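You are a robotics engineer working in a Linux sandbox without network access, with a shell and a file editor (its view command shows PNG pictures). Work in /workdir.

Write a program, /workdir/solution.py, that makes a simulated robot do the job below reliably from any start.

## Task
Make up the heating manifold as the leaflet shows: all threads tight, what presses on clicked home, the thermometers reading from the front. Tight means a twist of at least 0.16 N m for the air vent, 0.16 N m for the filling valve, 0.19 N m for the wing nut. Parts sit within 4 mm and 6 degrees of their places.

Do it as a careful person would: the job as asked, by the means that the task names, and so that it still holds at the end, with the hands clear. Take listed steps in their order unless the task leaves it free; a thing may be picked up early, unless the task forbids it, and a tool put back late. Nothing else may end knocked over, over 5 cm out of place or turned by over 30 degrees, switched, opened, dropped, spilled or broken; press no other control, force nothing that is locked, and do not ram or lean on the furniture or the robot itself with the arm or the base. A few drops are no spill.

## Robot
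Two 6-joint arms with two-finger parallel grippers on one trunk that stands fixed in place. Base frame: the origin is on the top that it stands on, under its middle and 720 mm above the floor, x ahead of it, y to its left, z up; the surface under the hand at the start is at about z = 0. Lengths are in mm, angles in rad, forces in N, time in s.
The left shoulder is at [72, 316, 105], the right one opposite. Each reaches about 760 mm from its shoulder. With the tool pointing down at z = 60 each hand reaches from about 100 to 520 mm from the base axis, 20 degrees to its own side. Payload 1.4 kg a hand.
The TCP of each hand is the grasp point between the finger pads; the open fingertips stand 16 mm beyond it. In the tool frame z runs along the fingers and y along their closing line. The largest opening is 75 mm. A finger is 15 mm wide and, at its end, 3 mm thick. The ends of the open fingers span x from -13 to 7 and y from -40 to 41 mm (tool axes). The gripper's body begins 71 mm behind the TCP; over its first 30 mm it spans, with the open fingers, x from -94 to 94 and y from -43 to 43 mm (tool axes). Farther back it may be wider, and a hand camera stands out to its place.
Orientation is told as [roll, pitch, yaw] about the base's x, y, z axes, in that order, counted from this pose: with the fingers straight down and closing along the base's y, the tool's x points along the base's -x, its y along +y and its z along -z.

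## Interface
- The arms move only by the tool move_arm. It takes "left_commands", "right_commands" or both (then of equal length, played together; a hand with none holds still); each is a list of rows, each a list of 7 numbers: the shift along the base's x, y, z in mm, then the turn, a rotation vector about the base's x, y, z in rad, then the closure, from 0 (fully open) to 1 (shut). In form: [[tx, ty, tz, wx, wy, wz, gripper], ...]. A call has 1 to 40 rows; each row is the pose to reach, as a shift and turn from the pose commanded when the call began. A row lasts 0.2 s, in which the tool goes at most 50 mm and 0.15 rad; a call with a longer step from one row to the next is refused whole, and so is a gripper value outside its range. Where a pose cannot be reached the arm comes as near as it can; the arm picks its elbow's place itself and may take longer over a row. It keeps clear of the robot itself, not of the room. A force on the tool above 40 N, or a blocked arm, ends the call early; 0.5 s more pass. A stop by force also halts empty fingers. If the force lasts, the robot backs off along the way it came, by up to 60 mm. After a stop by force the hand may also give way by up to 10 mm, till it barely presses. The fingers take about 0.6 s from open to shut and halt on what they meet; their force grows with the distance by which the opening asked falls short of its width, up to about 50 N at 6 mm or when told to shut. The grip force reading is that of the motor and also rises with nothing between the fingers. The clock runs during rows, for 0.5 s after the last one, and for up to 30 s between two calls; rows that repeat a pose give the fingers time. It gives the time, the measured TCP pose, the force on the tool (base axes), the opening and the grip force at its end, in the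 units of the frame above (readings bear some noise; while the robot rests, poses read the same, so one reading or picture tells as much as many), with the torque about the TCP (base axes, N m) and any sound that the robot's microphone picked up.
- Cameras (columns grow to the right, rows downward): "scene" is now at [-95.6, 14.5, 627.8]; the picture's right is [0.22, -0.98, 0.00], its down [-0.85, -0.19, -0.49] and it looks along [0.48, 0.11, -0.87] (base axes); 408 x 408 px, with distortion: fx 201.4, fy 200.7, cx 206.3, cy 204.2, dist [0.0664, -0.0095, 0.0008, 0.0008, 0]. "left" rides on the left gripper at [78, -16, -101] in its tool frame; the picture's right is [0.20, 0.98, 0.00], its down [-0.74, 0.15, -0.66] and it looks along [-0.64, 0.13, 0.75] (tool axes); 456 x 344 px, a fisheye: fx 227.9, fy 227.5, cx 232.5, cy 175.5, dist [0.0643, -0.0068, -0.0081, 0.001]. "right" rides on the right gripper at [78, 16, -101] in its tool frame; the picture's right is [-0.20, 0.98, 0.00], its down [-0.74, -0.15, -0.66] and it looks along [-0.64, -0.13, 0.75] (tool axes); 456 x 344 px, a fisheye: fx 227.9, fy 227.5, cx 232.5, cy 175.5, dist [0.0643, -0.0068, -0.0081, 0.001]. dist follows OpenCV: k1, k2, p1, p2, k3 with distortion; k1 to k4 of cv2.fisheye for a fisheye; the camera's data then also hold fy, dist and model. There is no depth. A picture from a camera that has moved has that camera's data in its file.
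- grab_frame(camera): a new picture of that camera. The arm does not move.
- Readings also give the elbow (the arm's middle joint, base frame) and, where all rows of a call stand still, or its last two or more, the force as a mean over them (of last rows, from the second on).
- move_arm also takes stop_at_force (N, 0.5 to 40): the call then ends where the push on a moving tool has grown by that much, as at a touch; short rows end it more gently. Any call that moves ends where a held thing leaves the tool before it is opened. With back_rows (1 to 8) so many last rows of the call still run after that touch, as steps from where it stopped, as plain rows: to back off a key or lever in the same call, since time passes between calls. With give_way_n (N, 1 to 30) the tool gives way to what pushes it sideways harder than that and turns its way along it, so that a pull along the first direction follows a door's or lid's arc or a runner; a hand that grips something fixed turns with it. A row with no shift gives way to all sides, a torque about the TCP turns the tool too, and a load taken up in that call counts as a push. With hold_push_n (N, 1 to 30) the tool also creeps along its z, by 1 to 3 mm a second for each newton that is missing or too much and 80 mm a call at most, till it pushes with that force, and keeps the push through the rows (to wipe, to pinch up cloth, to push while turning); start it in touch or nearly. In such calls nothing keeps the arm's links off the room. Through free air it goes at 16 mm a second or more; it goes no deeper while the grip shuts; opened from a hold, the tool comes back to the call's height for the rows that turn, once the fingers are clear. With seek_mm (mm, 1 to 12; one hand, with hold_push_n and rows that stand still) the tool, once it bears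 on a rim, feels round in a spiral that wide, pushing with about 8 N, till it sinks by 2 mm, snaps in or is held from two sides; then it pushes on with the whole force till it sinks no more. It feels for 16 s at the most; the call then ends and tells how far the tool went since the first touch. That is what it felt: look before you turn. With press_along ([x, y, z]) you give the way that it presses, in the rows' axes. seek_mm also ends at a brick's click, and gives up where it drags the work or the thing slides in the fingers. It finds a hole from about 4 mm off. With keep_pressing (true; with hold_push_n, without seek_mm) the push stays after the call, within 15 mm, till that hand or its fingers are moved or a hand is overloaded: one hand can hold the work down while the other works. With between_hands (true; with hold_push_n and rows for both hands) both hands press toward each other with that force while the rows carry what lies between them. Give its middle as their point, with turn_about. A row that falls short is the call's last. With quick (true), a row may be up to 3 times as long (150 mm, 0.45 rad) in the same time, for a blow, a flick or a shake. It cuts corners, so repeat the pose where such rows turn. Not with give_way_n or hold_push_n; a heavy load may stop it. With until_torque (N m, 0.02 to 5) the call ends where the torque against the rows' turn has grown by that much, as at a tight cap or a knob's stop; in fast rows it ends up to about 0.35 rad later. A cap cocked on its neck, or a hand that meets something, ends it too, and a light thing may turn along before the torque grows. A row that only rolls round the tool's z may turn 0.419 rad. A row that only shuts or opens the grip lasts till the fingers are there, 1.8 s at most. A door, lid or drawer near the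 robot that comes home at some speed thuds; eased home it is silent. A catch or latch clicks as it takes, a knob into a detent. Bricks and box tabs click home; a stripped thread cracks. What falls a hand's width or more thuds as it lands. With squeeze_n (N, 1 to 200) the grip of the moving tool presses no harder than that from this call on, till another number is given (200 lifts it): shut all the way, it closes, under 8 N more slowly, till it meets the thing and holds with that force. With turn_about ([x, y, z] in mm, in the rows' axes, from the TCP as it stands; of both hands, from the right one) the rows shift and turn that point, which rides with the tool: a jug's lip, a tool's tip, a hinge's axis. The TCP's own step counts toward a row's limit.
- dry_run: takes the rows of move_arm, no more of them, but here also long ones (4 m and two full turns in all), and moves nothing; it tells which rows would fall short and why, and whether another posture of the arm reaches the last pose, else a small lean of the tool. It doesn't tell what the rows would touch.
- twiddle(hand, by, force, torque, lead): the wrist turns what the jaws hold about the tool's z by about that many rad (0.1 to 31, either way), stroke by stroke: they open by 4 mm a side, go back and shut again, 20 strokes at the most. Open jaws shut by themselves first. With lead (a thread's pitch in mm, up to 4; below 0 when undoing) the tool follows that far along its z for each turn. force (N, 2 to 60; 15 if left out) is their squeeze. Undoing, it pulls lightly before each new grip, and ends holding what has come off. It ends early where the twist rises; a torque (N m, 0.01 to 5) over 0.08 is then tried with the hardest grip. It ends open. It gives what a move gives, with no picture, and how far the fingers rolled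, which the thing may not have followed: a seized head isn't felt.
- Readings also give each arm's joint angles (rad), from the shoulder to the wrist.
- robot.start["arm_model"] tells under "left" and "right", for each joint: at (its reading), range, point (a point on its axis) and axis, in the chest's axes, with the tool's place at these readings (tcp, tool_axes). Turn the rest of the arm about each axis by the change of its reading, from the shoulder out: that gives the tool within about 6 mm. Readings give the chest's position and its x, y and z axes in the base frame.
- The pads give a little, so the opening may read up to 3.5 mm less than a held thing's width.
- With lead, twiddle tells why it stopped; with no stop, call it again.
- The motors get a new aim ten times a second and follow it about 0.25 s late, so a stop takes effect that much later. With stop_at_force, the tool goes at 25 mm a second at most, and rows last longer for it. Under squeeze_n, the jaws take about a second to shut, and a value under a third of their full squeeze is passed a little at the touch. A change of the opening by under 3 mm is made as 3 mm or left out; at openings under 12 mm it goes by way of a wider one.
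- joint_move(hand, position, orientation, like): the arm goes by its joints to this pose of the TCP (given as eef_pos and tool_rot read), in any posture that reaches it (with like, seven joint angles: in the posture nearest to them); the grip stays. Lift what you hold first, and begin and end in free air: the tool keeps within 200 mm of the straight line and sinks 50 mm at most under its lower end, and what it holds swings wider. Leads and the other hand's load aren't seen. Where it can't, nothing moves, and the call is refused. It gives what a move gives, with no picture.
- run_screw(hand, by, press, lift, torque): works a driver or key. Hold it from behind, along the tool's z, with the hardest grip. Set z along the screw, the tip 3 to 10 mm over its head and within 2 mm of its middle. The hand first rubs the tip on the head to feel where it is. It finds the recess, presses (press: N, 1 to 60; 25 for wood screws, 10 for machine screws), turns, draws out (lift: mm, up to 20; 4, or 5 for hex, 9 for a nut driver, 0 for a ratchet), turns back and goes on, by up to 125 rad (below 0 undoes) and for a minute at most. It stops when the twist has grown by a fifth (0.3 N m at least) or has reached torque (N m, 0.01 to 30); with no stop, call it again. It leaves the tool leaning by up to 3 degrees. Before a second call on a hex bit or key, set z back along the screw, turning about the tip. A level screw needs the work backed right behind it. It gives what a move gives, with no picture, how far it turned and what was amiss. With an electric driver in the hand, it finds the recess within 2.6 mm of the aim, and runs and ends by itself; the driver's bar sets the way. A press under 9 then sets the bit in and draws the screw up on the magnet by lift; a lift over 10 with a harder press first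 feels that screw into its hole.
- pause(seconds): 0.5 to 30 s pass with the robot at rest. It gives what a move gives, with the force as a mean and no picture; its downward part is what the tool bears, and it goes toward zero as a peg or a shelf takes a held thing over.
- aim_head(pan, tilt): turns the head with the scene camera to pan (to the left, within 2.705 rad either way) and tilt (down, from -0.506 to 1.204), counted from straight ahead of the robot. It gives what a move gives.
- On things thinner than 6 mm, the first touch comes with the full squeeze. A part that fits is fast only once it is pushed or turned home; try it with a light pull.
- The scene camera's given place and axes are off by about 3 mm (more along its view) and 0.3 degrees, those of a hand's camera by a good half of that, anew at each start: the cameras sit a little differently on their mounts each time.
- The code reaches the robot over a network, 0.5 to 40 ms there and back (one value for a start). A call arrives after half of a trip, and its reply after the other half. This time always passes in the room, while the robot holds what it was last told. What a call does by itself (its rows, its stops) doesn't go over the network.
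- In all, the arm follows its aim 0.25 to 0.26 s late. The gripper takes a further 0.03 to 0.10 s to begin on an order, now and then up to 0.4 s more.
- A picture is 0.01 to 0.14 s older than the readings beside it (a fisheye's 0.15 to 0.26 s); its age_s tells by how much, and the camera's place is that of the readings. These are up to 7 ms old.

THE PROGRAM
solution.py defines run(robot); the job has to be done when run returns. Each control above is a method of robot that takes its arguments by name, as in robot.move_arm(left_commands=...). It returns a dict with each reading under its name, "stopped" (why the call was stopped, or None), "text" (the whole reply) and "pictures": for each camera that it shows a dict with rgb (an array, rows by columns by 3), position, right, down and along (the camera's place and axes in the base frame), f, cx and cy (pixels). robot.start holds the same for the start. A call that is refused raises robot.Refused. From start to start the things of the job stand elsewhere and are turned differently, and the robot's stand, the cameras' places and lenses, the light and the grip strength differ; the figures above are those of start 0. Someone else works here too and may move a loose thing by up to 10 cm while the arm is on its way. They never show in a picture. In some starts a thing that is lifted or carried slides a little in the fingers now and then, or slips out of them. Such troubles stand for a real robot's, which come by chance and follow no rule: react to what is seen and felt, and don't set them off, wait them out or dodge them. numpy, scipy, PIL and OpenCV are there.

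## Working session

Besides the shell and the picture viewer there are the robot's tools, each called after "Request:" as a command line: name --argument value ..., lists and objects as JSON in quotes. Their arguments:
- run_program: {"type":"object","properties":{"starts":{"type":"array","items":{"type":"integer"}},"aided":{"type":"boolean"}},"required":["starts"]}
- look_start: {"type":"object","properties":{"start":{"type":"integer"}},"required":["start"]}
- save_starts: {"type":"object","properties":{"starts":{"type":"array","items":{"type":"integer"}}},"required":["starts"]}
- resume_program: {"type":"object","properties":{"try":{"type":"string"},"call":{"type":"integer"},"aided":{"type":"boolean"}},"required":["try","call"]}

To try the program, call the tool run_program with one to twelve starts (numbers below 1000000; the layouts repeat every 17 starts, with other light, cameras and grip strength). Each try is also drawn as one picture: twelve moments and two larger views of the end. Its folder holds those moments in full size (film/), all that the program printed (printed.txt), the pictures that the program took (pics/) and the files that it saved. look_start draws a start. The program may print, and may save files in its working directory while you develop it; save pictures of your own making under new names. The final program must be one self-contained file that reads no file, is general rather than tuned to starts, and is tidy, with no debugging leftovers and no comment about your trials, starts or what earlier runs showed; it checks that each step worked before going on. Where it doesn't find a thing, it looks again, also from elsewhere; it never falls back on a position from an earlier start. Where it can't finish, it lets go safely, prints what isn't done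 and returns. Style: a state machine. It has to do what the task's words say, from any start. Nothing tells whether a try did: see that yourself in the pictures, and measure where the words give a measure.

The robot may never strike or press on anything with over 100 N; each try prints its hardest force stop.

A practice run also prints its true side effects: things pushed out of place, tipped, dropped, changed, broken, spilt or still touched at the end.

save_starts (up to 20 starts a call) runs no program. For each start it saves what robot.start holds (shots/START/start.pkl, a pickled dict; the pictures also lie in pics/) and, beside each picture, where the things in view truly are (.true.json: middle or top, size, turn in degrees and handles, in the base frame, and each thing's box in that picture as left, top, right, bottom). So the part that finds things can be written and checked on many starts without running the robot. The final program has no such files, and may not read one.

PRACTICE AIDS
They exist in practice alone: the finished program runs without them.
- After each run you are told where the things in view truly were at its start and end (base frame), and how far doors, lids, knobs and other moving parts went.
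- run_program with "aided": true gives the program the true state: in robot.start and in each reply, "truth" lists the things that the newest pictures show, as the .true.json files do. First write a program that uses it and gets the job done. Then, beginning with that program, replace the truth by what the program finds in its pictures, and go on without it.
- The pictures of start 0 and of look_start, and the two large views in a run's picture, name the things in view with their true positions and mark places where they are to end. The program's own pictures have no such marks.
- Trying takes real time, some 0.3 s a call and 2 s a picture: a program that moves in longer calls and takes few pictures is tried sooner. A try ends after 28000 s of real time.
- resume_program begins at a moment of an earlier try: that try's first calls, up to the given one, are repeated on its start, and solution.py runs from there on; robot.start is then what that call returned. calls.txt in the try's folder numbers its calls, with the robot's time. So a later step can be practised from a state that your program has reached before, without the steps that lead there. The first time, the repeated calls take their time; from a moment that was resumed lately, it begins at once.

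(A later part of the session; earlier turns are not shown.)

```bash
cd /workdir; cat src/f_arm.py
```

```text
# ---------------------------------------------------------------------------------------------- an arm

STIFFNESS = np.array([80e3, 80e3, 80e3, 10e3, 10e3, 10e3])
FLEX = np.array([1.0, 1.2, 2.5, 5.0, 5.0, 5.0]) * 1e-6
FRICTION = np.array([0.005, 0.008, 0.019, 0.0215, 0.0185, 0.0145])
SCATTER = np.array([0.0013, 0.008, 0.008, 0.003, 0.0022, 0.0025])
PLAY = np.array([0.0025, 0.0015, 0.001, 0.001, 0.001, 0.0015])
SCRUB_PUSH = 4.5
USUAL_ERROR = np.r_[np.zeros(6), 0, 0, -4, 0, -0.018, 0, 0.005, 0.008, 0.008]
ERROR_SPREAD = np.r_[0.012, 0.015, 0.02, 0.05, 0.035, 0.05, 10, 10, 4, 0.01, 0.008, 0.012, 0.004, 0.008, 0.006]


class Trouble(Exception):
    """A step didn't go as planned; the state machine decides how to go on."""


class NoWay(Trouble):
    """A place can't be come at; the arm is still in free air."""


class Slipped(Trouble):
    """The load has left the fingers."""


class Unseen(Trouble):
    """The manifold is not where it was thought to be."""


def say(*words):
    print(*words, flush=True)


def reported_pose(reply, hand):
    roll, pitch, yaw = reply[hand + '_tool_rot']
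    return pose(reply[hand + '_eef_pos'], rotation(yaw * EZ) @ rotation(pitch * EY) @ rotation(roll * EX) @ TOOL_DOWN)


def roll_pitch_yaw(T):
    R = T[:3, :3] @ TOOL_DOWN
    return [math.atan2(R[2, 1], R[2, 2]), -math.asin(R[2, 0]), math.atan2(R[1, 0], R[0, 0])]


class Arm:
    """One arm: its readings, the error of those readings, and moves that allow for the joints' friction.

    Joint angles are as the motors read them; tool poses are true ones. error holds the joints' offsets, the shift
    and turn of the trunk, and the sag of three joints.
    """

    def __init__(self, robot, hand):
        self.robot, self.hand = robot, hand
        self.error, self.sense = USUAL_ERROR.copy(), np.zeros(6)
        self.mount = self.told_mount = inverse(reported_pose(robot.start, hand)) @ Picture(robot.start['pictures'][hand]).pose
        self.q = self.aim = backward(hand, reported_pose(robot.start, hand))
        self.opening, self.adrift = OPEN, True
        self.load, self.held, self.firm, self.heard = None, None, True, ''
        self.note(robot.start)

    def note(self, reply, aims=()):
        """Takes in the readings after a call that led through these aims."""
        q = refined(self.hand, np.delete(reply[self.hand + '_joint angles'], 2), reported_pose(reply, self.hand), 0.0004)
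        middle, band = self.aim_for(q, 0) - q, self.friction(q)
        for aim in aims:
            step = np.clip(self.q, aim - middle - band, aim - middle + band) - self.q
            self.sense, self.q = np.clip(self.sense + step / PLAY, -1, 1), self.q + step
        if not len(aims):
            self.sense = np.clip(self.sense + (q - self.q) / PLAY, -1, 1)
        self.q, self.reply = q, reply
        self.width, self.twist = reply[self.hand + '_width'], reply[self.hand + '_moment'][2]
        self.push = reply.get(self.hand + '_mean force', reply[self.hand + '_force'])[2]
        self.heard += str(reply.get('heard') or '')

    @staticmethod
    def deviation(q, error):
        fore, pitch = np.sin(q[..., 1] + q[..., 2] - CRANK), np.sin(q[..., 1:4].sum(-1))
        sag = np.zeros_like(q)
        sag[..., 1:4] = error[12:] * np.stack([np.sin(q[..., 1]) + 0.6 * fore, fore + 0.33 * pitch, pitch], -1)
        return error[:6] + sag

    def slackened(self):
        """The joint angles less the play that the last movement has left and the flex under the load."""
        return self.q - PLAY * self.sense - FLEX * self.bearing(self.q)

    def tool(self, q=None, error=None, links=False):
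        q, error = self.slackened() if q is None else q, self.error if error is None else error
        T, centres = forward(self.hand, q + self.deviation(q, error), True)
        trunk = self.trunk(error)
        return (trunk @ T, apply(trunk, centres)) if links else trunk @ T

    @staticmethod
    def trunk(error):
        return nudged(shift(z=CHEST), error[6:12]) @ shift(z=-CHEST)

    def joints(self, T):
        q = backward(self.hand, inverse(self.trunk(self.error)) @ T)
        return q - self.deviation(q, self.error)

    def near_joints(self, T):
        """Joint angles that put the TCP at T, with the tool leaning outward where the wrist can't bend far enough."""
        T = np.array(T)
        for _ in range(5):
            q = self.joints(T)
            excess = np.clip(np.maximum(q[..., 3] - HIGHEST[3] + 0.07, 0.2 * (LOWEST[2] + 0.07 - q[..., 2])), 0, 0.3)
            turn = SIDE[self.hand] * q[..., 0]
            axis = np.cross(np.stack([np.sin(turn), -np.cos(turn), 0 * turn], -1)[..., None, :], -np.eye(3))
            lean = 0.6 * excess[..., None, None]
            T[..., :3, :3] = (np.eye(3) + np.sin(lean) * axis + (1 - np.cos(lean)) * axis @ axis) @ T[..., :3, :3]
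        return self.joints(T)

    def rows(self, aims, opening, step=44.0):
        """Rows for move_arm that lead from the present aim through these aims, and the aim of each row."""
        dense = [self.aim]
        for goal in aims:
            for count in itertools.count(1):
                piece = np.linspace(dense[-1], goal, count + 1)
                T = forward(self.hand, piece)
                if (np.linalg.norm(np.diff(T[:, :3, 3], axis=0), axis=1).max() < step
                        and np.linalg.norm(np.diff(T[:, :3, :3], axis=0), axis=(1, 2)).max() < step / 230):
                    break
            dense += list(piece[1:])
        T = forward(self.hand, np.array(dense))
        steps = np.array([difference(A, T[0]) for A in T])
        for before, step in zip(steps, steps[1:]):
            if length(step[3:] - before[3:]) > pi:
                step[3:] -= 2 * pi * unit(step[3:])
        return [[*map(float, step), 1 - opening / OPEN] for step in steps[1:]], dense[1:]

    def send(self, aims, opening=None, rest=0, step=44.0, **options):
        """Leads the motors' aim through the given joint angles, then lets rest rows pass."""
        self.opening = self.opening if opening is None else float(np.clip(opening, 0, OPEN))
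        aims = [np.clip(q, LOWEST + 0.004, HIGHEST - 0.004) for q in aims]
        aims += aims[-1:] * rest
        while aims:
            rows, aims = self.rows(aims, self.opening, step)
            count = next((k for k, row in enumerate(rows) if k == 40 or length(row[3:6]) > 2.9), len(rows))
            self.note(self.robot.move_arm(**{self.hand + '_commands': rows[:count]}, **options), aims[:count])
            if self.reply['stopped'] or 'short' in self.reply['text']:
                self.aim, self.adrift = self.q, True
                why = self.reply['stopped'] or 'it fell short'
                raise (Slipped if 'left the tool' in why else Trouble)(f'the {self.hand} arm was stopped ({why})')
            self.aim, aims = aims[count - 1], aims[count:]

    def would_pass(self, path):
        """Whether the robot's own guard lets the arm follow this path."""
        rows = self.rows(path, self.opening, 70.0)[0]
        rows = rows[::-1][::math.ceil(len(rows) / 40)][::-1]
        try:
            return 'short' not in self.robot.dry_run(**{self.hand + '_commands': rows})['text']
        except self.robot.Refused:
            return False

    def anchor(self):
        """Sets the motors' aim outright: move_arm only shifts it, and after a stop or a long way it is uncertain."""
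        aim = np.clip(self.aim_for(self.q, 0) if self.adrift else self.aim, LOWEST + 0.01, HIGHEST - 0.01)
        T, self.adrift = forward(self.hand, aim), False
        try:
            self.note(self.robot.joint_move(hand=self.hand, position=T[:3, 3].tolist(), orientation=roll_pitch_yaw(T),
                                            like=np.insert(aim, 2, 0).tolist()))
            self.aim = aim
        except self.robot.Refused as refusal:
            say('trouble:', refusal)

    def back_off(self, height, opening):
        """After a stop: eases off, sets the fingers and goes straight up."""
        self.anchor()
        self.grip(opening)
        self.rise(height)

    def torques(self, q, force, point, torque=(0, 0, 0)):
        """The joints' torques (N mm) with which the tool exerts a force at this point of its own, and a torque."""
        lever = forward(self.hand, q)[:3, :3] @ point
        return jacobian(self.hand, q).T @ np.r_[force, np.cross(lever, force) + torque]

    def lead(self, q, force, point, torque=(0, 0, 0)):
        """How far the aim must run ahead of q for the tool to exert them without moving."""
        return self.torques(q, force, point, torque) * (1 / STIFFNESS + FLEX)

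    def bearing(self, q):
        """The joints' torques that carry the load."""
        if self.load is None:
            return np.zeros(6)
        return self.torques(q, self.load.kind.weight * EZ, apply(self.held, self.load.kind.middle))

    def friction(self, q):
        """How far each joint lags behind its aim; at the shoulder this grows with the weight that it bears."""
        weight = abs(sin(q[1]) + 0.6 * sin(q[1] + q[2] - CRANK) + 0.2 * sin(q[1:4].sum()))
        return FRICTION + np.eye(6)[1] * 0.016 * weight

    def aim_for(self, q, way):
        """The aim that brings the joints to q when they move this way (-1, 0 or 1 each)."""
        band = self.friction(q)
        return q + self.bearing(q) / STIFFNESS + way * band - 0.2 * (band - FRICTION)

    def follow(self, path, opening=None, rest=3, step=44.0, exact=False, halt=0):
        """Moves along a path of postures, each joint's aim running ahead by its lag.

        exact takes that lag up before each leg, and halt is the number of rows for which it waits at each corner.
        """
        aims, last, way = [], self.q, np.zeros(6)
        for q in path:
            q = q + FLEX * self.bearing(q)
            before, way = way, np.where(np.abs(q - last) > 0.004, np.sign(q - last), 0)
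            aims += aims[-1:] * halt + [self.aim_for(last, 0.8 * way)] * int(exact and (way != before).any())
            aims.append(self.aim_for(q, way))
            last = q
        self.send(aims, opening, rest, step)

    def jog(self, steps, extra=0.0):
        """A small move of some joints, while the others stay at rest in the middle of their friction."""
        start, way = self.q, np.sign(steps)
        count = int(np.abs(steps).max() / 0.012) + 2
        self.send([self.aim_for(start + t * steps, way * min(1.0, 0.75 + t)) + t * way * extra
                   for t in np.linspace(0, 1, count)], rest=3)

    def raised(self, q, heights):
        """The postures with the TCP at these heights above that of q; far out, only shoulder and wrist move."""
        start, postures = forward(self.hand, q)[:3, 3], np.tile(q, (len(heights), 1))
        outward = (start - arm_base(self.hand)) * (1, 1, 0)
        if length(outward) < 190:
            return backward(self.hand, np.array([shift(z=h) @ forward(self.hand, q) for h in heights]))
        outward = unit(outward)
        for _ in range(4):
            T, centres = forward(self.hand, postures, True)
            miss = start + np.outer(heights, EZ) - T[:, :3, 3]
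            shoulder, knuckle = (T[:, :3, 3] - centres[:, k] for k in (0, 2))
            postures[:, 1] -= miss[:, 2] / np.maximum(shoulder @ outward, 90)
            miss = start - forward(self.hand, postures)[:, :3, 3]
            postures[:, 3] -= miss @ outward / np.maximum(-knuckle[:, 2], 150)
            postures[:, 3] = np.minimum(postures[:, 3], max(q[3], HIGHEST[3] - 0.04))
        return postures

    def correction(self, goal, point, slack):
        """Joint steps that bring the tool to goal, and the miss that remains if only the shoulder moves.

        point is the tool's point that matters most, slack what may be missed there (3 shifts, 3 turns). The shoulder
        is always free, as it makes the last way down; other joints move only where that is worth their scatter.
        """
        lowered, offset = self.slackened(), shift(*point)
        for _ in range(3):
            lowered[1] += (goal @ offset - self.tool(lowered) @ offset)[2, 3] / self.sink(lowered, point)
        T = self.tool(lowered)
        J = self.rates(lowered, point)
        miss = difference(goal @ offset, T @ offset)
        A, b, best = J / slack[:, None], miss / slack, (np.inf, None)
        for mask in itertools.product((0, 1), (1,), (0, 1), (0, 1), (0, 1), (0, 1)):
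            steps = np.linalg.solve((A.T @ A) * np.outer(mask, mask) + np.eye(6) * 50, (A.T @ b) * mask)
            noise = (np.delete(A, 2, 0) * SCATTER * mask)[:, [0, 2, 3, 4, 5]]
            cost = length(b - A @ steps) ** 2 + (noise ** 2).sum() + 0.15 * sum(mask)
            best = min(best, (cost, steps), key=lambda pair: pair[0])
        return best[1] + lowered - self.slackened(), miss

    def rates(self, q, point):
        """The shift of a point of the tool and the tool's turn for a unit step of each joint."""
        J = jacobian(self.hand, q)
        J[:3] += np.cross(J[3:].T, forward(self.hand, q)[:3, :3] @ point).T
        return J

    def sink(self, q, point):
        """How far a point of the tool moves up for a unit step of the shoulder."""
        T, centres = forward(self.hand, q, True)
        return -max(float((apply(T, point) - centres[0]) @ unit(centres[0] - arm_base(self.hand))), 60.0)

    def approach(self, goal, point, slack, above, opening=None):
        """From over goal, comes straight down till the tool is this far above it."""
        q, height = self.slackened() + self.correction(goal, point, slack)[0], (self.tool() - goal)[2, 3]
        self.follow(self.raised(q, np.linspace(height, above, int(abs(height - above) / 15) + 2)), opening, step=14.0, exact=True)

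    def rise(self, height, opening=None):
        heights = np.linspace(0, height, int(height / 12) + 2)[1:]
        self.follow(self.raised(self.slackened(), heights), opening, step=16.0, exact=True)

    def steer(self, goal, point, slack, tries=6):
        """Trims the posture until lowering the shoulder alone leads to goal. Gives the miss that remains."""
        extra = np.zeros(6)
        for _ in range(tries):
            steps, miss = self.correction(goal, point, slack)
            steps[1], start = 0, self.q
            if not steps.any() or length(miss / slack) < 1:
                return miss
            below = (goal - self.tool(self.slackened() + steps))[2] @ (*point, 1)
            steps[1] = (below > -1) * (below + 3) / self.sink(self.q, point)
            self.jog(steps + PLAY * (np.sign(steps) - self.sense) * (steps != 0), extra)
            stuck = (steps != 0) & ((self.q - start) * np.sign(steps) < 0.4 * np.abs(steps))
            extra = np.where(stuck, extra + 0.18 * FRICTION, extra / 2)
        return self.correction(goal, point, slack)[1]

    def lower(self, height, point, within=1.5):
        """Lowers a point of the tool to this height with the shoulder alone; gives how far above it stays."""
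        for attempt in range(3):
            above = apply(self.tool(), point)[2] - height
            if above < within or attempt == 2:
                return above
            self.jog(np.eye(6)[1] * above / -self.sink(self.q, point), 0.005 * attempt)

    def scrub(self, point, radius, turn, first):
        """Rubs the load to and fro on the rim that it rests on, with the wrist; says whether it has sunk in.

        The strokes form a star of this radius that begins at the heading first; turn is a wiggle about the upright.
        """
        centre, drag, top = self.q, 1.2, None
        J = self.rates(centre, point)
        wrist = np.vstack([np.zeros((3, 3)), np.linalg.pinv(J[[0, 1, 5], 3:] * [[1], [1], [100]], 0.02) * (1, 1, 100)])
        for k in range(11):
            reach = (radius + 0.45 * drag + 0.5) * (k > 0)
            azimuth = first + (k - 1) * 0.8 * pi + (k > 5) * 0.2 * pi
            start, goal = self.q, centre + wrist @ (reach * cos(azimuth), reach * sin(azimuth), turn * (k % 3 - 1))
            goal[:3] = start[:3]
            stroke, way = (J[:3] @ (goal - start)) * (1, 1, 0), np.tanh((goal - start) / 0.003) + np.eye(6)[1]
            force = drag * unit(stroke) * (k > 0) - SCRUB_PUSH * EZ
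            lead = self.torques(start, force, point) / STIFFNESS
            self.send([self.aim_for(start + t * (goal - start), way) + lead for t in (0.25, 0.5, 0.75, 1)], rest=1)
            height, short = apply(self.tool(), point)[2], (J[:3] @ (goal - self.q)) @ unit(stroke)
            log('     scrub', k, 'at', (J[:3] @ (self.q - centre)), 'short', short, 'drag', drag, 'F', self.push)
            top = height if top is None else top
            if height < top - 3:
                break
            drag = float(np.clip(drag + 0.17 * short * (k > 0), 0.3, 7))
        self.send([self.aim_for(np.r_[self.q[:3], centre[3:]], np.eye(6)[1])], rest=2)
        return height < top - 3

    def bear_down(self, point, most):
        """Pushes the load straight down, harder and harder till it is heard to snap home, and eases off again."""
        q = self.q
        for force in np.arange(8, most + 4, 3):
            self.send([self.aim_for(q, 0) + self.lead(q, -force * EZ, point)], rest=3)
            log('     press', force, 'F', self.push, 'z', apply(self.tool(), point)[2], self.heard)
            if self.snapped() or self.push > most:
                break
        q = self.q - FLEX * self.torques(self.q, -force * EZ, point)
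        self.send([self.aim_for(q, 0) + self.lead(q, -f * EZ, point) for f in np.linspace(force, 0, 5)], rest=2)

    def snapped(self):
        return 'snap' in self.heard or 'click' in self.heard

    def grip(self, opening):
        self.send([self.aim_for(self.q, 0)], opening, rest=3)

    def look(self):
        """A picture from the hand's camera, with the camera's true pose and the hand's own shape."""
        picture = Picture(self.robot.grab_frame(camera=self.hand)['pictures'][self.hand])
        self.q = refined(self.hand, self.q, picture.pose @ inverse(self.told_mount), 0.001)
        picture.arm, picture.q, picture.opening = self, self.slackened(), self.width
        picture.update()
        return picture

    def find_mount(self, pictures):
        """Measures where the camera really sits on the hand, from how it sees the fingers."""
        steps = []
        for picture in pictures:
            shape, T = picture.hand[0]
            fit = fit_edges(picture, shape, T, information([2.5] * 3 + [0.003] * 3), ground=ANY, spans=(12, 8, 5, 3, 2))
            if fit.support > 0.7:
                steps.append(difference(inverse(fit.pose), self.mount))
        if steps:
            self.mount = nudged(self.mount, np.median(steps, 0))


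class Calibration:
    """Fits the errors of both arms' readings to what their cameras have seen.

    sightings are (picture, Fit) of the plate. landmarks are parts at rest, each with the height of its middle and a
    list of (picture, ray); the rays must meet at that height. The arms share all errors but the joints' offsets.
    """

    def __init__(self, arms):
        self.arms, self.sightings, self.landmarks = arms, [], []
        self.usual, self.spread = (np.r_[v[:6], v] for v in (USUAL_ERROR, ERROR_SPREAD))
        self.errors = self.usual.copy()

    def share(self, arm, errors):
        first = 6 * self.arms.index(arm)
        return np.r_[errors[first:first + 6], errors[12:]]

    def solve(self, plate):
        steps = self.spread * 1e-3
        for _ in range(3):
            @functools.lru_cache(None)
            def cameras(view):
                return np.array([view.arm.tool(view.q, self.share(view.arm, self.errors + step))
                                 for step in (0, *np.diag(steps))]) @ view.arm.mount

            terms = []
            for view, fit in self.sightings:
                seen = inverse(cameras(view)) @ plate
                J = np.array([difference(T, seen[0]) for T in seen[1:]]).T / steps
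                spread = 4 * fit.cov + J[:, :12] @ J[:, :12].T * 0.0015 ** 2 + np.diag([0.2] * 3 + [6e-6] * 3)
                terms.append((J, difference(fit.pose, seen[0]), np.linalg.inv(spread)))
            for height, views in self.landmarks:
                T = np.array([cameras(view) for view, _ in views])
                rays = np.einsum('neij,nj->nei', T[..., :3, :3], np.array([ray for _, ray in views]))
                p = (T[..., :3, 3] + rays * (height - T[..., 2:3, 3]) / rays[..., 2:])[..., :2]
                for spot in p - p.mean(0):
                    terms.append(((spot[1:] - spot[0]).T / steps, -spot[0], np.eye(2) / 1.3 ** 2))
            matrix = np.diag(1 / self.spread ** 2)
            vector = matrix @ (self.usual - self.errors)
            for J, miss, weight in terms:
                weight = weight / max(1.0, math.sqrt(miss @ weight @ miss / len(miss)) / 2)
                matrix, vector = matrix + J.T @ weight @ J, vector + J.T @ weight @ miss
            self.errors = self.errors + np.linalg.solve(matrix, vector)
        for arm in self.arms:
            arm.error = self.share(arm, self.errors)
```

```bash
cd /workdir; cat src/k_join.py | head -150; cat dev/logger.py; cat dev/pv.py; cat dev/t104.py
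```

```text
# -------------------------------------------------------------------------------------- joining parts

STROKE = np.array([spin(EZ, -0.1 * k) for k in range(45)])
STRAINED, TIGHT = 0.36, 0.6
SPOTS = np.array(list(itertools.product(np.arange(-4, 4.1, 0.4), repeat=2)))


def upright(T):
    return shift(*T[:3, 3]) @ spin(EZ, heading(T[:3, 0]))


class Joining(Handling):
    """Fitting parts to the manifold."""

    def __init__(self, robot):
        super().__init__(robot)
        self.built = None, None

    def manifold(self):
        """The shape of the plate with all that sits on it."""
        plate, mounted = self.room.plate, self.room.mounted()
        key = [part.pose.tobytes() for part in mounted]
        if key != self.built[0]:
            self.built = key, Shape([solid for body in [plate] + mounted
                                     for solid in moved(body.shape.solids, inverse(plate.pose) @ body.pose)], 4)
        return self.built[1]

    def shift_manifold(self, T):
        """Takes note that the plate lies at T."""
        step = shift(z=-T[2, 3]) @ upright(T) @ inverse(self.room.plate.pose)
        log('   SHIFT', difference(step @ self.room.plate.pose, self.room.plate.pose))
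        for body in [self.room.plate] + self.room.mounted():
            body.pose = step @ body.pose

    def find_manifold(self):
        """Looks with the head's camera whether the plate has been moved."""
        for arm in self.arms:
            self.park(arm)
        covered = any(part.kind.name == 'blue bar' for part in self.room.mounted())
        key = (-BAR_X, 140, BAR_Z + BLOCK_TOP) if covered else (-BAR_X, 60, PLATE_TOP)
        found = self.find_fixture(self.head_sweep(0.0, []), self.manifold(), key, BLUE, [15, 15, 2, 0.005, 0.005, 0.1],
                                  (5, 3, 2, 1.5), 0.55)
        if found is not None and length(difference(found.pose, self.room.plate.pose) / np.repeat([8, 0.04], 3)) > 1:
            self.shift_manifold(found.pose)

    def sight_place(self, picture, place):
        """Where the picture shows this place, in the frame of the arm's readings; None if it can't be made out."""
        room, arm = self.room, picture.arm
        hand = picture.hand + ([] if arm.load is None else [(arm.load.shape, inverse(arm.mount) @ arm.held)])
        others = hand + in_camera(picture, [body for body in room.bodies(room.plate) if body.place is None])
        T = inverse(picture.pose) @ room.plate.pose
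        starts = [T] + [T @ shift(*step) for step in np.vstack([np.eye(3), -np.eye(3)]) * 7]
        prior = information([5] * 3 + [0.015] * 3, lever=-T[:3, 3])
        fit = fit_widely(picture, self.manifold(), starts, prior, others, WIDE_SPANS, T, 0.7)
        off = difference(picture.pose @ fit.pose, room.plate.pose)
        log('   manifold sup', fit.support, 'n', fit.count, 'off', off)
        if fit.support < 0.45 or fit.count < 60:
            return None
        if fit.support > 0.6 and fit.count > 150 and (length(off[:2]) > 6 or abs(off[5]) > 0.025):
            self.shift_manifold(picture.pose @ fit.pose)
        if place.base is None:
            return picture.pose @ fit.pose @ place.local
        bar = place.base.part
        T = fit.pose @ inverse(room.plate.pose) @ bar.pose
        around = hand + [(body.shape, T @ inverse(bar.pose) @ body.pose) for body in room.bodies(bar)]
        prior = information([1.5, 1.5, 0.4, 0.002, 0.01, 0.006], T[:3, :3])
        fit = fit_edges(picture, bar.shape, T, prior, around, spans=(4, 2.5, 2))
        log('   base sup', fit.support, 'n', fit.count, 'off', difference(inverse(T) @ fit.pose, np.eye(4)))
        return picture.pose @ (fit.pose if fit.support > 0.5 else T) @ place.local

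    def sight_seat(self, arm, place, doubting=False):
        """Takes a picture and measures the load and its seat in it."""
        picture = arm.look()
        self.measure_hold(arm, picture, doubting)
        seen = self.sight_place(picture, place)
        if seen is None and place.seen is None:
            raise Unseen('the manifold cannot be made out')
        place.seen = place.seen if seen is None else seen @ place.turn
        place.sight = unit((place.seen - picture.pose)[:3, 3] * (1, 1, 0))
        log('   SEEN', difference(arm.tool() @ arm.held, place.seen), 'h', self.above(arm, place), 'view', heading(place.sight))

    @staticmethod
    def offset(arm, place):
        return (arm.tool() @ arm.held - place.seen)[:3, 3]

    def above(self, arm, place):
        """How far the load is above its seat, if it is right over it; what is seen too far off is also seen too low."""
        return self.offset(arm, place) @ (EZ + 0.75 * place.sight)

    def lodged(self, arm, place):
        """Whether the load was last seen to have entered its seat, rather than resting on the rim."""
        kind, offset = place.kind, self.offset(arm, place)
        return (length(offset[:2]) < (5.5 if kind.weight > 1 else 9) and self.above(arm, place) < kind.lodged
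                and offset[2] < kind.lodged + 2.7)

    def put_on(self, arm, place):
        """Brings the load over its seat and lowers it on; where it lands on the rim, it is rubbed in or aimed anew.

        Spots are counted along and across the line of sight. hope tells for each how likely the way in is there, and
        drift how far from its aim the load lands. The rim's height tells how far the camera misjudges its distance.
        """
        kind, place.seen, place.turned = place.kind, None, 0.0
        place.turn = kind.turns[self.carry(arm, place.pose(self.room.plate) @ kind.turns, True, kind.entry + 22)]
        slack = np.array([0.5, 0.5, 2, 0.025, 0.025, 0.5 if len(kind.turns) > 2 else 0.012 if kind.dial else 0.008])
        hope, drift = (1 + (SPOTS ** 2).sum(1) / 6) ** -3, np.array([-kind.beyond, 0.0])

        def axes():
            return np.array([place.sight, np.cross(EZ, place.sight)])

        def over_rim():
            aside = (SPOTS[np.argmax(hope)] - drift) @ axes()
            return shift(*aside[:2], kind.entry - 1) @ place.seen @ inverse(arm.held)

        def enters():
            foot = arm.held[:3, 3]
            if kind.entry < 10.5 or arm.lower(place.seen[2, 3] + kind.entry - 9, foot) < 4:
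                arm.lower(place.seen[2, 3] - 2, foot)
            log('  lowered', difference(arm.tool() @ arm.held, place.seen), 'F', arm.push)
            self.sight_seat(arm, place)
            return self.lodged(arm, place) or kind.joint == 'press' and arm.snapped()

        self.sight_seat(arm, place)
        arm.approach(over_rim(), arm.held[:3, 3], slack, 9)
        for attempt in range(16 if kind.joint == 'screw' else 6):
            for look in range(3):
                self.sight_seat(arm, place, attempt % 3 == 2 and look == 0)
                start = arm.correction(over_rim(), arm.held[:3, 3], slack)[1]
                miss = arm.steer(over_rim(), arm.held[:3, 3], slack)
                log('  steered', miss, 'from', start, 'spot', SPOTS[np.argmax(hope)], 'drift', drift)
                if length(miss[:2]) < 1.2 and length(start[:2]) < 4:
                    break
            arm.heard = ''
            if enters():
                return
            offset = self.offset(arm, place)
            rim = offset[2] - kind.entry
            landing = axes() @ offset + (0.75 * rim * (abs(rim) < 4 and len(kind.rests) > 1), 0)
            drift = np.clip(drift + np.clip(landing - SPOTS[np.argmax(hope)], -2.5, 2.5) * max(0.35, 0.7 - 0.15 * attempt), -4, 4)
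            hope = hope * (1 - 0.6 * np.exp(-((SPOTS - landing) ** 2).sum(1) / 1.1))
            if length(landing) < 5 and kind.joint != 'screw':
                turn = 0.015 * (len(kind.turns) < 3 and not kind.dial)
                arm.scrub(arm.held[:3, 3], 2.0 + 0.3 * attempt, turn, heading(-landing @ axes()))
                if enters():
                    return
            arm.rise(max(kind.entry + 9 - self.offset(arm, place)[2], 6))
            arm.anchor()
        raise Trouble(f'the {kind.name} does not go onto its place')



# ---- development logging
import pickle, time, io, base64, zlib, traceback
np.set_printoptions(precision=3, suppress=True, linewidth=200)
_LOG = open('log.txt', 'w'); _PICS = []; _T0 = time.time(); _ROB = {}
def _fmt(x):
    if isinstance(x, (list, tuple)) and len(x) and all(isinstance(v, (int, float)) for v in x): x = np.array(x, float)
    if isinstance(x, np.ndarray) and x.ndim == 1:
        if len(x) == 6 and np.abs(x[:3]).max() > 0.2: return '[%.1f %.1f %.1f|%.3f %.3f %.3f]' % tuple(x)
        return '[' + ' '.join('%.3g' % round(v, 3) for v in x) + ']'
    return '%.3g' % round(x, 3) if isinstance(x, float) else str(x)
def log(*a):
    _LOG.write('%4.0f %3d ' % (_ROB.get('t', 0), _ROB.get('n', 0)) + ' '.join(map(_fmt, a)) + '\n'); _LOG.flush()
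class Spy:
    def __init__(s, r): s._r = r; s.start = r.start; s.Refused = r.Refused; s.f = open('calls.pkl', 'wb')
    def __getattr__(s, k):
        def call(**kw):
            o = getattr(s._r, k)(**kw); _ROB['n'] = _ROB.get('n', 0) + 1; _ROB['t'] = o.get('t', _ROB.get('t', 0))
            if k == 'grab_frame': _ROB['pic'] = o['pictures'][kw['camera']]
            else:
                pickle.dump((_ROB['n'], k, kw, {a: b for a, b in o.items() if a != 'pictures'}), s.f); s.f.flush()
                odd = [l for l in o['text'].split('\n') if l and not l.startswith(('t:', 'left_', 'right_', 'chest', 'head pan', 'left joints allow', 'right joints allow', 'every row', 'stops so far'))]
                if odd: log('    !', k, ' / '.join(odd)[:400])
            return o
        return call
_look = Arm.look; _PF = open('pics.pkl', 'wb')
def look(self):
    p = _look(self); d = dict(_ROB['pic']); d['rgb'] = cv2.imencode('.jpg', d['rgb'][..., ::-1], [cv2.IMWRITE_JPEG_QUALITY, 97, cv2.IMWRITE_JPEG_SAMPLING_FACTOR, cv2.IMWRITE_JPEG_SAMPLING_FACTOR_444])[1]
    pickle.dump(dict(n=_ROB['n'], data=d, pose=p.pose, mount=self.mount, width=self.width, hand=self.hand, q=self.slackened(), held=self.held, load=self.load and self.load.kind.name, state=_ROB['dump']() if 'dump' in _ROB else None), _PF); _PF.flush()
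    return p
Arm.look = look
def dump(b):
    r = b.room
    return dict(plate=r.plate and r.plate.pose, leaflet=r.leaflet and r.leaflet.pose, parts=[(p.kind.name, p.pose, p.merit, p.place and p.place.label, any(p is a.load for a in b.arms)) for p in r.parts],
                arms=[(a.error, a.mount, a.sense, a.q) for a in b.arms], place=b.place and b.place.label)
def checkpoint(b):
    class P(pickle.Pickler):
        def persistent_id(s, o):
            if isinstance(o, type) and globals().get(o.__name__) is o: return ('g', o.__name__)
            if isinstance(o, Kind): return ('k', o.name)
            if isinstance(o, Spy): return ('r', 0)
            if isinstance(o, Planner): return ('p', 0)
            if isinstance(o, Shape):
                if o is LEAFLET: return ('g', 'LEAFLET')
                for k in KINDS.values():
                    if k.shape is o: return ('s', k.name)
            if isinstance(o, np.ndarray) and o.ndim == 3 and o.size > 1e5: return ('z', o.shape)
    f = io.BytesIO(); P(f).dump((b, _ROB['n'])); open('ck_%04d.bin' % _ROB['n'], 'wb').write(zlib.compress(f.getvalue())); log('checkpoint', _ROB['n'])
def restore(robot, blob):
    class U(pickle.Unpickler):
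        def persistent_load(s, i):
            t, v = i
            return globals()[v] if t == 'g' else KINDS[v] if t == 'k' else KINDS[v].shape if t == 's' else robot if t == 'r' else np.broadcast_to(np.float32(0), v) if t == 'z' else None
    b, _ROB['n'] = U(io.BytesIO(zlib.decompress(base64.b64decode(blob)))).load(); b.planner = Planner(b.room); _ROB['dump'] = lambda: dump(b)
    return b
CK = None
MOST_TIME = 7000
def SKIP(b): return ()
_choose, _survey = Job.choose, Job.survey
def survey(b):
    s = _survey(b); pickle.dump(dump(b), open('state.pkl', 'wb'))
    log('SURVEYED', ' '.join('%s(%d,%d)%.2f' % (p.kind.name.split()[-1][:5], *p.middle[:2], p.merit) for p in b.room.parts))
    skip = SKIP(b); log('SKIP', skip); b.ck = -1
    for p in b.places:
        if any(w in p.label for w in skip): p.tries = 1000
    return s
def choose(b):
    n = sum(p.done for p in b.places)
    if n != getattr(b, 'ck', -1): b.ck = n; b.built = None, None; checkpoint(b)
    return _choose(b)
Job.choose, Job.survey = choose, survey
def run(robot):
    b = restore(Spy(robot), CK) if CK else Job(Spy(robot)); _ROB['dump'] = lambda: dump(b); state = b.choose if CK else None
    for _ in range(6):
        try: b.run(state); break
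        except Exception:
            log('EXCEPTION', traceback.format_exc()); b.trouble = None; b.in_a_row += 2; state = b.recover
            if b.place: b.place.tries += 7
    log('END', [p.label for p in b.places if not p.done and p.tries < 1000], 'setbacks', b.setbacks, 'cpu', time.process_time(), 'rss', __import__('resource').getrusage(0).ru_maxrss // 1024)
"""helpers to read a run's logged pictures"""
from tk import *
def records(f):
    f=open(f,'rb');out=[]
    while True:
        try: out.append(pickle.load(f))
        except Exception: return out
def rundir(r,st): return f'/workdir/v/f{st}' if r=='f' else f'/workdir/runs/{int(r):03d}_start{st}'
def pics(r,st): return records(rundir(r,st)+'/pics.pkl')
def calls(r,st): return records(rundir(r,st)+'/calls.pkl')
def picture(rec):
    d=dict(rec['data']);d['rgb']=cv2.imdecode(d['rgb'],1)[...,::-1];p=Picture(d);p.pose=rec['pose'];p.hand=[(hand_shape(round(rec['width'])),inverse(rec['mount']))];return p
PLATE=Shape(plate_solids(),4)
def bodies_of(state,parts=True):
    B=[Body(PLATE,state['plate']),Body(LEAFLET,state['leaflet'])]
    for n,T,m,place,held in state['parts'] if parts else []:
        if not held: b=Body(KINDS[n].shape,T,KINDS[n],m);b.place=place;B.append(b)
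    return B
def shown(rec,state=None,s=1,crop=None):
    p=picture(rec);items=in_camera(p,bodies_of(state or rec['state']))
    if rec['load']: items=[(KINDS[rec['load']].shape,inverse(rec['mount'])@rec['held'])]+items
    return overlay(p,items,s,crop,others=p.hand,allv=True)
def job_at(rec,state=None,st=0):
    """a Job in the state logged with this picture, and the picture"""
    L=state or rec['state'];s0=pickle.load(open(f'/workdir/shots/{st%17}/start.pkl','rb'));b=Job(type('R',(),dict(start=s0,Refused=KeyError)));room=b.room
    room.plate=Body(b.plate,L['plate']);room.leaflet=Body(LEAFLET,L['leaflet']);room.parts=[]
    for a,e in zip(b.arms,L['arms']): a.error,a.mount,a.sense,a.q=e;a.would_pass=lambda p:True
    arm=next(a for a in b.arms if a.hand==rec['hand']);arm.width=rec['width']
    for n,T,m,pl,h in L['parts']:
        p=Body(KINDS[n].shape,T,KINDS[n],m);room.parts.append(p)
        if pl: p.place=next(x for x in b.places if x.label==pl);p.place.part=p;p.place.done=pl!=L['place']
        if h: arm.load,arm.held=p,rec['held']
    b.place=next((x for x in b.places if x.label==L['place']),None)
    pic=picture(rec);pic.arm=arm;pic.q=rec['q'];return b,arm,pic
def from_checkpoint(r,st,n):
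    import io,zlib
    class U(pickle.Unpickler):
        def find_class(s,m,n): return globals()[n] if n in globals() and m!='builtins' and not m.startswith('numpy') else super().find_class(m,n)
        def persistent_load(s,i):
            t,v=i
            return globals()[v] if t=='g' else KINDS[v] if t=='k' else KINDS[v].shape if t=='s' else None
    b,n=U(io.BytesIO(zlib.decompress(open(rundir(r,st)+'/ck_%04d.bin'%n,'rb').read()))).load();b.planner=Planner(b.room)
    for a in b.arms: a.would_pass=lambda p:True
    return b
from pv import *
P={p['n']:p for p in pics(20,57)}
solids=[barrel(11,0,10.8,STEEL)]+turned(BLUE,(20,10.8),(20,24.4),(18.5,25.9))+[barrel(5.3,-0.05,0,HOLE)]
sh=Shape(moved(solids,shift(z=25.9)@spin(EY,pi)),1.5);ims=[]
for n in (2060,2237,2442,2639,2848,2173):
    n=min(P,key=lambda k:abs(k-n));rec=P[n];pic=picture(rec)
    K=Kind('x',1,sh.solids,[((0,0,12),BLUE)],[((0,0,8),None,40,8)],'press',24,(1,1))
    F=Sweep(pic,[]).parts(K,lambda p:np.linalg.norm(p-pic.pose[:3,3],axis=1)<300,[],3)
    print(n,[(f.middle.round(1),round(f.merit,2)) for f in F])
    it=[(sh,inverse(pic.pose)@F[0].pose)]
    c=pic.pixels(apply(it[0][1],sh.corners.mean(0)));crop=(c[0]-42,c[1]-42,c[0]+42,c[1]+42)
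    ims.append(np.vstack([overlay(pic,[],3,crop),overlay(pic,it,3,crop,allv=True)]))
cv2.imwrite('../v/a.png',np.hstack([i[:500,:250] for i in ims])[...,::-1])
```

```bash
cd /workdir; cat src/d_vision.py
```

```text
# --------------------------------------------------------------------------------------------- vision

GRAIN_FLOOR = 12.0


class Picture:
    """One camera picture with its lens model and, per pixel, how well it suits each colour."""

    def __init__(self, data):
        self.rgb = np.ascontiguousarray(data['rgb'])
        self.fisheye = data.get('model') == 'fisheye'
        self.focal = np.array([data['f'], data.get('fy', data['f'])])
        self.middle = np.array([data['cx'], data['cy']])
        self.dist = np.r_[np.asarray(data.get('dist', []), float), np.zeros(5)]
        u, _, vt = np.linalg.svd(np.array([data['right'], data['down'], data['along']], float).T)
        self.pose = pose(data['position'], u @ vt)
        self.size = np.array(self.rgb.shape[1::-1])
        self.hand, self.arm, self.q, self.opening = [], None, None, None

    def update(self):
        """For a hand's camera: takes its true pose, and that of the hand before it, from what is known of the arm."""
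        self.pose = self.arm.tool(self.q) @ self.arm.mount
        self.hand = [(hand_shape(round(self.opening)), inverse(self.arm.mount))]

    @functools.lru_cache(2)
    def layers(self):
        """The picture in floats, its grain and its colours. These are bulky, so only the latest ones are kept."""
        rgb = self.rgb.astype(np.float32)
        grain = self._grain(rgb)
        return rgb, grain, self._colours(rgb, grain)

    @staticmethod
    def _grain(rgb):
        """Per pixel, the sharpness of an edge there (0 to 1) and twice the angle of its normal, as a complex number."""
        light = np.sqrt(rgb + 8)
        slope = cv2.Sobel(light, -1, 1, 0) + 1j * cv2.Sobel(light, -1, 0, 1)
        square = (slope ** 2).sum(2)
        real, imaginary, size = (cv2.GaussianBlur(v, (0, 0), 0.7) for v in (square.real, square.imag, (abs(slope) ** 2).sum(2)))
        return (real + 1j * imaginary) / (size + GRAIN_FLOOR)

    @staticmethod
    def _colours(rgb, grain):
        r, g, b = np.log(cv2.GaussianBlur(rgb, (0, 0), 0.6) + 8).transpose(2, 0, 1)
        u, v, light = r - g, b - g, (r + g + b) / 3
        wood = (u > 0.07) & (u < 0.32) & (v < -0.06) & (v > -0.36) & (light > 4.4) & (r < 5.55)
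        usual = np.median(np.c_[u[wood], v[wood], light[wood]], 0) if wood.sum() > 1500 else (0.17, -0.17, 5.0)
        clipped, yellow = ramp(r, 5.53, 5.56), ramp(v / usual[1], 0.2, 0.5)
        u, v, level = u - usual[0] + 0.17, v - usual[1] - 0.17, usual[2]
        red = ramp(u + 0.35 * np.minimum(v, 0), 0.25, 0.45)
        blue = ramp(v - u, 0.35, 0.6)
        brass = ramp(-v, 0.33, 0.52) * (1 - red)
        plain = np.clip(1 - red - blue - brass, 0, 1)
        warm, dim = np.maximum(ramp(u - v, 0.14, 0.27), clipped * yellow), ramp(level - light, 0.35, 0.7)
        neutral = plain * (1 - warm)
        busy = ramp(cv2.GaussianBlur(abs(grain), (0, 0), 1.5), 0.25, 0.55)
        brass = np.maximum(brass, 0.6 * clipped * plain * cv2.dilate(np.float32(brass), np.ones((9, 9))))
        suits = np.zeros(rgb.shape[:2] + (ANY + 1,), np.float32)
        for colour, value in ((WOOD, plain * warm), (RED, red), (BLUE, blue), (BRASS, brass), (STEEL, neutral),
                              (GREY, neutral), (WHITE, neutral * (1 - 0.6 * dim)), (HAND, plain * dim), (HOLE, 0.7),
                              (DARK, neutral * ramp(level - light, 0.1, 0.45)), (CHROME, np.maximum(neutral, 0.55 * plain * busy))):
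            suits[..., colour] = value
        return suits

    def pixels(self, p):
        """Pixels of points given in the camera's axes."""
        d, x, y, z = self.dist, p[..., 0], p[..., 1], p[..., 2]
        if self.fisheye:
            r = np.hypot(x, y) + 1e-9
            a = np.minimum(np.arctan2(r, z), 1.5)
            s = a * a
            k = a * (1 + s * (d[0] + s * (d[1] + s * (d[2] + s * d[3])))) / r
            x, y = x * k, y * k
        else:
            z = np.maximum(z, 0.45 * np.hypot(x, y))
            x, y = x / z, y / z
            s = x * x + y * y
            k = 1 + s * (d[0] + s * (d[1] + s * d[4]))
            x, y = (x * k + 2 * d[2] * x * y + d[3] * (s + 2 * x * x), y * k + d[2] * (s + 2 * y * y) + 2 * d[3] * x * y)
        return np.stack([x, y], -1) * self.focal + self.middle

    def rays(self, uv):
        """Unit rays, in the camera's axes, through the given pixels."""
        goal = (np.asarray(uv, float) - self.middle) / self.focal
        guess = goal.copy()
        for _ in range(6):
            if self.fisheye:
                a = np.linalg.norm(guess, axis=-1, keepdims=True) + 1e-9
                ray = np.concatenate([guess * np.sin(a) / a, np.cos(a)], -1)
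            else:
                ray = unit(np.concatenate([guess, np.ones_like(guess[..., :1])], -1))
            guess += 0.87 * (goal - (self.pixels(ray) - self.middle) / self.focal)
        return ray

    def inside(self, uv, rim=3):
        ok = np.all((uv > rim) & (uv < self.size - 1 - rim), -1)
        return ok & (np.linalg.norm(uv - self.size / 2, axis=-1) < 246 - rim) if self.fisheye else ok

    def suit(self, uv, colour):
        x, y = (np.clip(np.rint(uv[..., k]).astype(int), 0, self.size[k] - 1) for k in (0, 1))
        return self.layers()[2][y, x, colour]

    def edge_at(self, uv, normal):
        """How well an edge with this normal shows at each place (-1 to 1)."""
        x, y = (np.clip(np.rint(uv[..., k]).astype(int), 0, self.size[k] - 1) for k in (0, 1))
        return (self.layers()[1][y, x] * (normal[..., 0] - 1j * normal[..., 1]) ** 2).real

    def colour_at(self, uv):
        grid = np.ascontiguousarray(uv, np.float32)
        return cv2.remap(self.layers()[0], grid[..., 0], grid[..., 1], cv2.INTER_LINEAR, borderMode=cv2.BORDER_REPLICATE)


def first_hit(bodies, rays):
    """Depth and colour of what each ray from the camera meets first; bodies are (shape, pose in the camera)."""
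    depth, colour = np.full(len(rays), np.inf), np.full(len(rays), -1)
    for shape, T in bodies:
        d, solid = shape.cast(inverse(T)[:3, 3], rays @ T[:3, :3])
        nearer = d < depth
        depth[nearer], colour[nearer] = d[nearer], shape.colour[solid[nearer]]
    return depth, colour


def outline(picture, shape, T, others, ground):
    """The edge points of a shape at T (camera axes) that should show, with the colours inside and outside.

    Chrome takes on any colour, but its creases show as well as its outline.
    """
    point, along, face_a, face_b, solid = shape.edges()
    sight = point - inverse(T)[:3, 3]
    a, b = (face_a * sight).sum(1), (face_b * sight).sum(1)
    crease = (shape.colour[solid] == CHROME) & (a < 0) & ((face_a * face_b).sum(1) < 0.6)
    index = np.nonzero((a * b < 0) | crease)[0]
    p = apply(T, point[index])
    uv = picture.pixels(p)
    tangent = picture.pixels(p + 0.2 * along[index] @ T[:3, :3].T) - uv
    normal = unit(tangent[:, ::-1] * (1, -1))
    outward = unit(np.cross(p, along[index] @ T[:3, :3].T))
    outward *= np.sign((outward * ((face_a + face_b)[index] @ T[:3, :3].T)).sum(1))[:, None]
    normal *= np.sign((normal * (picture.pixels(p + 0.2 * outward) - uv)).sum(1))[:, None]
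    reach = np.linalg.norm(p, axis=1)
    density = np.linalg.norm(tangent, axis=1) / 0.2 * shape.spacing
    keep = picture.inside(uv) & (density > 0.25)
    index, p, normal, outward, reach, density = (v[keep] for v in (index, p, normal, outward, reach, density))
    bodies, step = [(shape, T)] + others, outward * (reach / picture.focal[0])[:, None]
    depth, colour = first_hit(bodies, unit(np.concatenate([p - 0.3 * step, p + 0.6 * step, p - 2.2 * step, p + 2.2 * step])))
    depth, colour = depth.reshape(4, -1), colour.reshape(4, -1)
    own = shape.colour[solid[index]]
    colour[colour < 0] = ground
    keep = ((colour[0] == own) & (depth[0] > reach - 6) & (depth[1] > reach - 4) & (colour[1] != own)
            & (colour[2] == own) & (colour[3] == colour[1]) & (colour[1] != HAND))
    keep = np.where(own == CHROME, (depth[:2].max(0) > reach - 1) & (colour[2:] != HAND).all(0), keep)
    return index[keep], normal[keep], own[keep], colour[1][keep], np.minimum(density[keep] / 3, 1)


def find_edges(picture, uv, normal, inner, outer, span):
    """Along each normal, the offset (pixels) and quality of the colour step that suits the two colours best."""
    offsets = np.arange(-span - 2, span + 2.1, 0.5)
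    line = uv[:, None] + offsets[None, :, None] * normal[:, None]
    side = (normal[:, ::-1] * (1, -1))[:, None]
    rgb = (picture.colour_at(line - side) + picture.colour_at(line) + picture.colour_at(line + side)) / 3
    slope = np.linalg.norm(rgb[:, 4:] - rgb[:, :-4], axis=2) + np.linalg.norm(rgb[:, 3:-1] - rgb[:, 1:-3], axis=2)
    left, mid, right = slope[:, 1:-3], slope[:, 2:-2], slope[:, 3:-1]
    a, b = picture.suit(line, inner[:, None]), picture.suit(line, outer[:, None])
    evidence = np.clip(np.maximum(a[:, :-8] - a[:, 8:], b[:, 8:] - b[:, :-8]), 0, 1)
    evidence = np.where(inner[:, None] == CHROME, 0.5 * picture.edge_at(line[:, 4:-4], normal[:, None]) + 0.1,
                        (0.15 + evidence) * (0.3 + 0.7 * a[:, :-8]) / 1.15)
    quality = (mid >= left) * (mid > right) * evidence * mid / (mid + 40)
    centres = offsets[4:-4]
    best = np.argmax(quality * np.exp(-0.5 * (centres / (0.7 * span)) ** 2), 1)
    rows = np.arange(len(uv))
    left, mid, right = left[rows, best], mid[rows, best], right[rows, best]
    fine = 0.25 * (right - left) / np.maximum(2 * mid - left - right, 1e-6)
    return centres[best] + np.clip(fine, -0.25, 0.25) + 0.15, quality[rows, best]


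def find_pattern(picture, uv, normal, weight, span):
    """Where edge points show best if they are shifted and turned as a whole, whatever the colours."""
    reach, centre = np.arange(-round(1.5 * span), round(1.5 * span) + 1), uv.mean(0)
    steps = np.stack(np.meshgrid(reach, reach), -1).reshape(-1, 1, 2)
    turns = [rotation(angle * EZ)[:2, :2] for angle in np.linspace(-0.07, 0.07, 7) * math.sqrt(span)]
    scores = np.array([picture.edge_at(centre + (uv - centre) @ R + steps, normal @ R) @ weight for R in turns])
    turn, step = np.unravel_index(np.argmax(scores), scores.shape)
    return centre + (uv - centre) @ turns[turn] + steps[step]


class Fit:
    """A fitted pose and its covariance; support and count tell how many of the model's edges were found on it.

    bare is the share of its outline beside which the bench shows where it should.
    """

    def __init__(self, T, cov, support=0.0, count=0.0, bare=0.0):
        self.pose, self.cov, self.support, self.count, self.bare = T, cov, support, count, bare


def fit_edges(picture, shape, T, prior, others=(), ground=WOOD, spans=(10, 6, 4, 2.5, 2), anchor=None):
    """Fits the pose T (camera axes) of a shape to the picture's edges.

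    prior is the information matrix of the step from anchor to the result. others only hide edges or lie behind them.
    """
    anchor = T if anchor is None else anchor
    fit = Fit(T, np.linalg.inv(prior))
    for span in spans:
        index, normal, inner, outer, density = outline(picture, shape, T, list(others), ground)
        if len(index) < 6:
            return Fit(T, fit.cov)
        point = shape.edges()[0][index]
        uv = picture.pixels(apply(T, point))
        if span > 3 and (inner == CHROME).all():
            found, quality = find_pattern(picture, uv, normal, density, span), 0.4
        else:
            offset, quality = find_edges(picture, uv, normal, inner, outer, span)
            found = uv + normal * offset[:, None]
        for scale in (0.6 * span, 0.4 * span, 0.25 * span, 0.25 * span):
            p = apply(T, point)
            uv = picture.pixels(p)
            miss = ((found - uv) * normal).sum(1)
            rate = np.stack([((picture.pixels(p + 0.1 * e) - uv) * normal).sum(1) / 0.1 for e in np.eye(3)], 1)
            J = np.c_[rate, np.cross(p - T[:3, 3], rate)]
            weight = density * quality / (1 + (miss / scale) ** 2) ** 2 / max(0.5, 0.3 * span) ** 2
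            cov = np.linalg.inv(J.T @ (J * weight[:, None]) + prior)
            T = nudged(T, cov @ (J.T @ (weight * miss) - prior @ difference(T, anchor)))
        good = np.where(inner == CHROME, picture.edge_at(uv, normal) / 0.6, (np.abs(miss) < 1.0) & (quality > 0.08))
        count = float(np.clip(density @ good, 0, density.sum()))
        bare = picture.suit(uv + 3 * normal, WOOD) @ (outer == WOOD) / max(1, (outer == WOOD).sum())
        fit = Fit(T, cov, count / density.sum(), count, bare)
    return fit


def fit_widely(picture, shape, starts, prior, others, spans, anchor=None, enough=0.85, favour=1.15):
    """The best of the fits from several poses; an earlier one is kept unless a later one is favour times as good."""
    best = None
    for T in starts:
        fit = fit_edges(picture, shape, T, prior, others, spans=spans, anchor=anchor)
        if best is None or fit.support * fit.count > favour * best.support * best.count:
            best = fit
        if best.support > enough and best.count > 30:
            break
    return best


def information(spread, R=np.eye(3), lever=(0, 0, 0)):
    """Information matrix of a pose whose six spreads are given in the axes R, for the point lever from its origin."""
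    B = np.kron(np.eye(2), R.T)
    B[:3, 3:] = R.T @ np.cross(lever, np.eye(3))
    return B.T @ np.diag(1 / np.asarray(spread, float) ** 2) @ B
```

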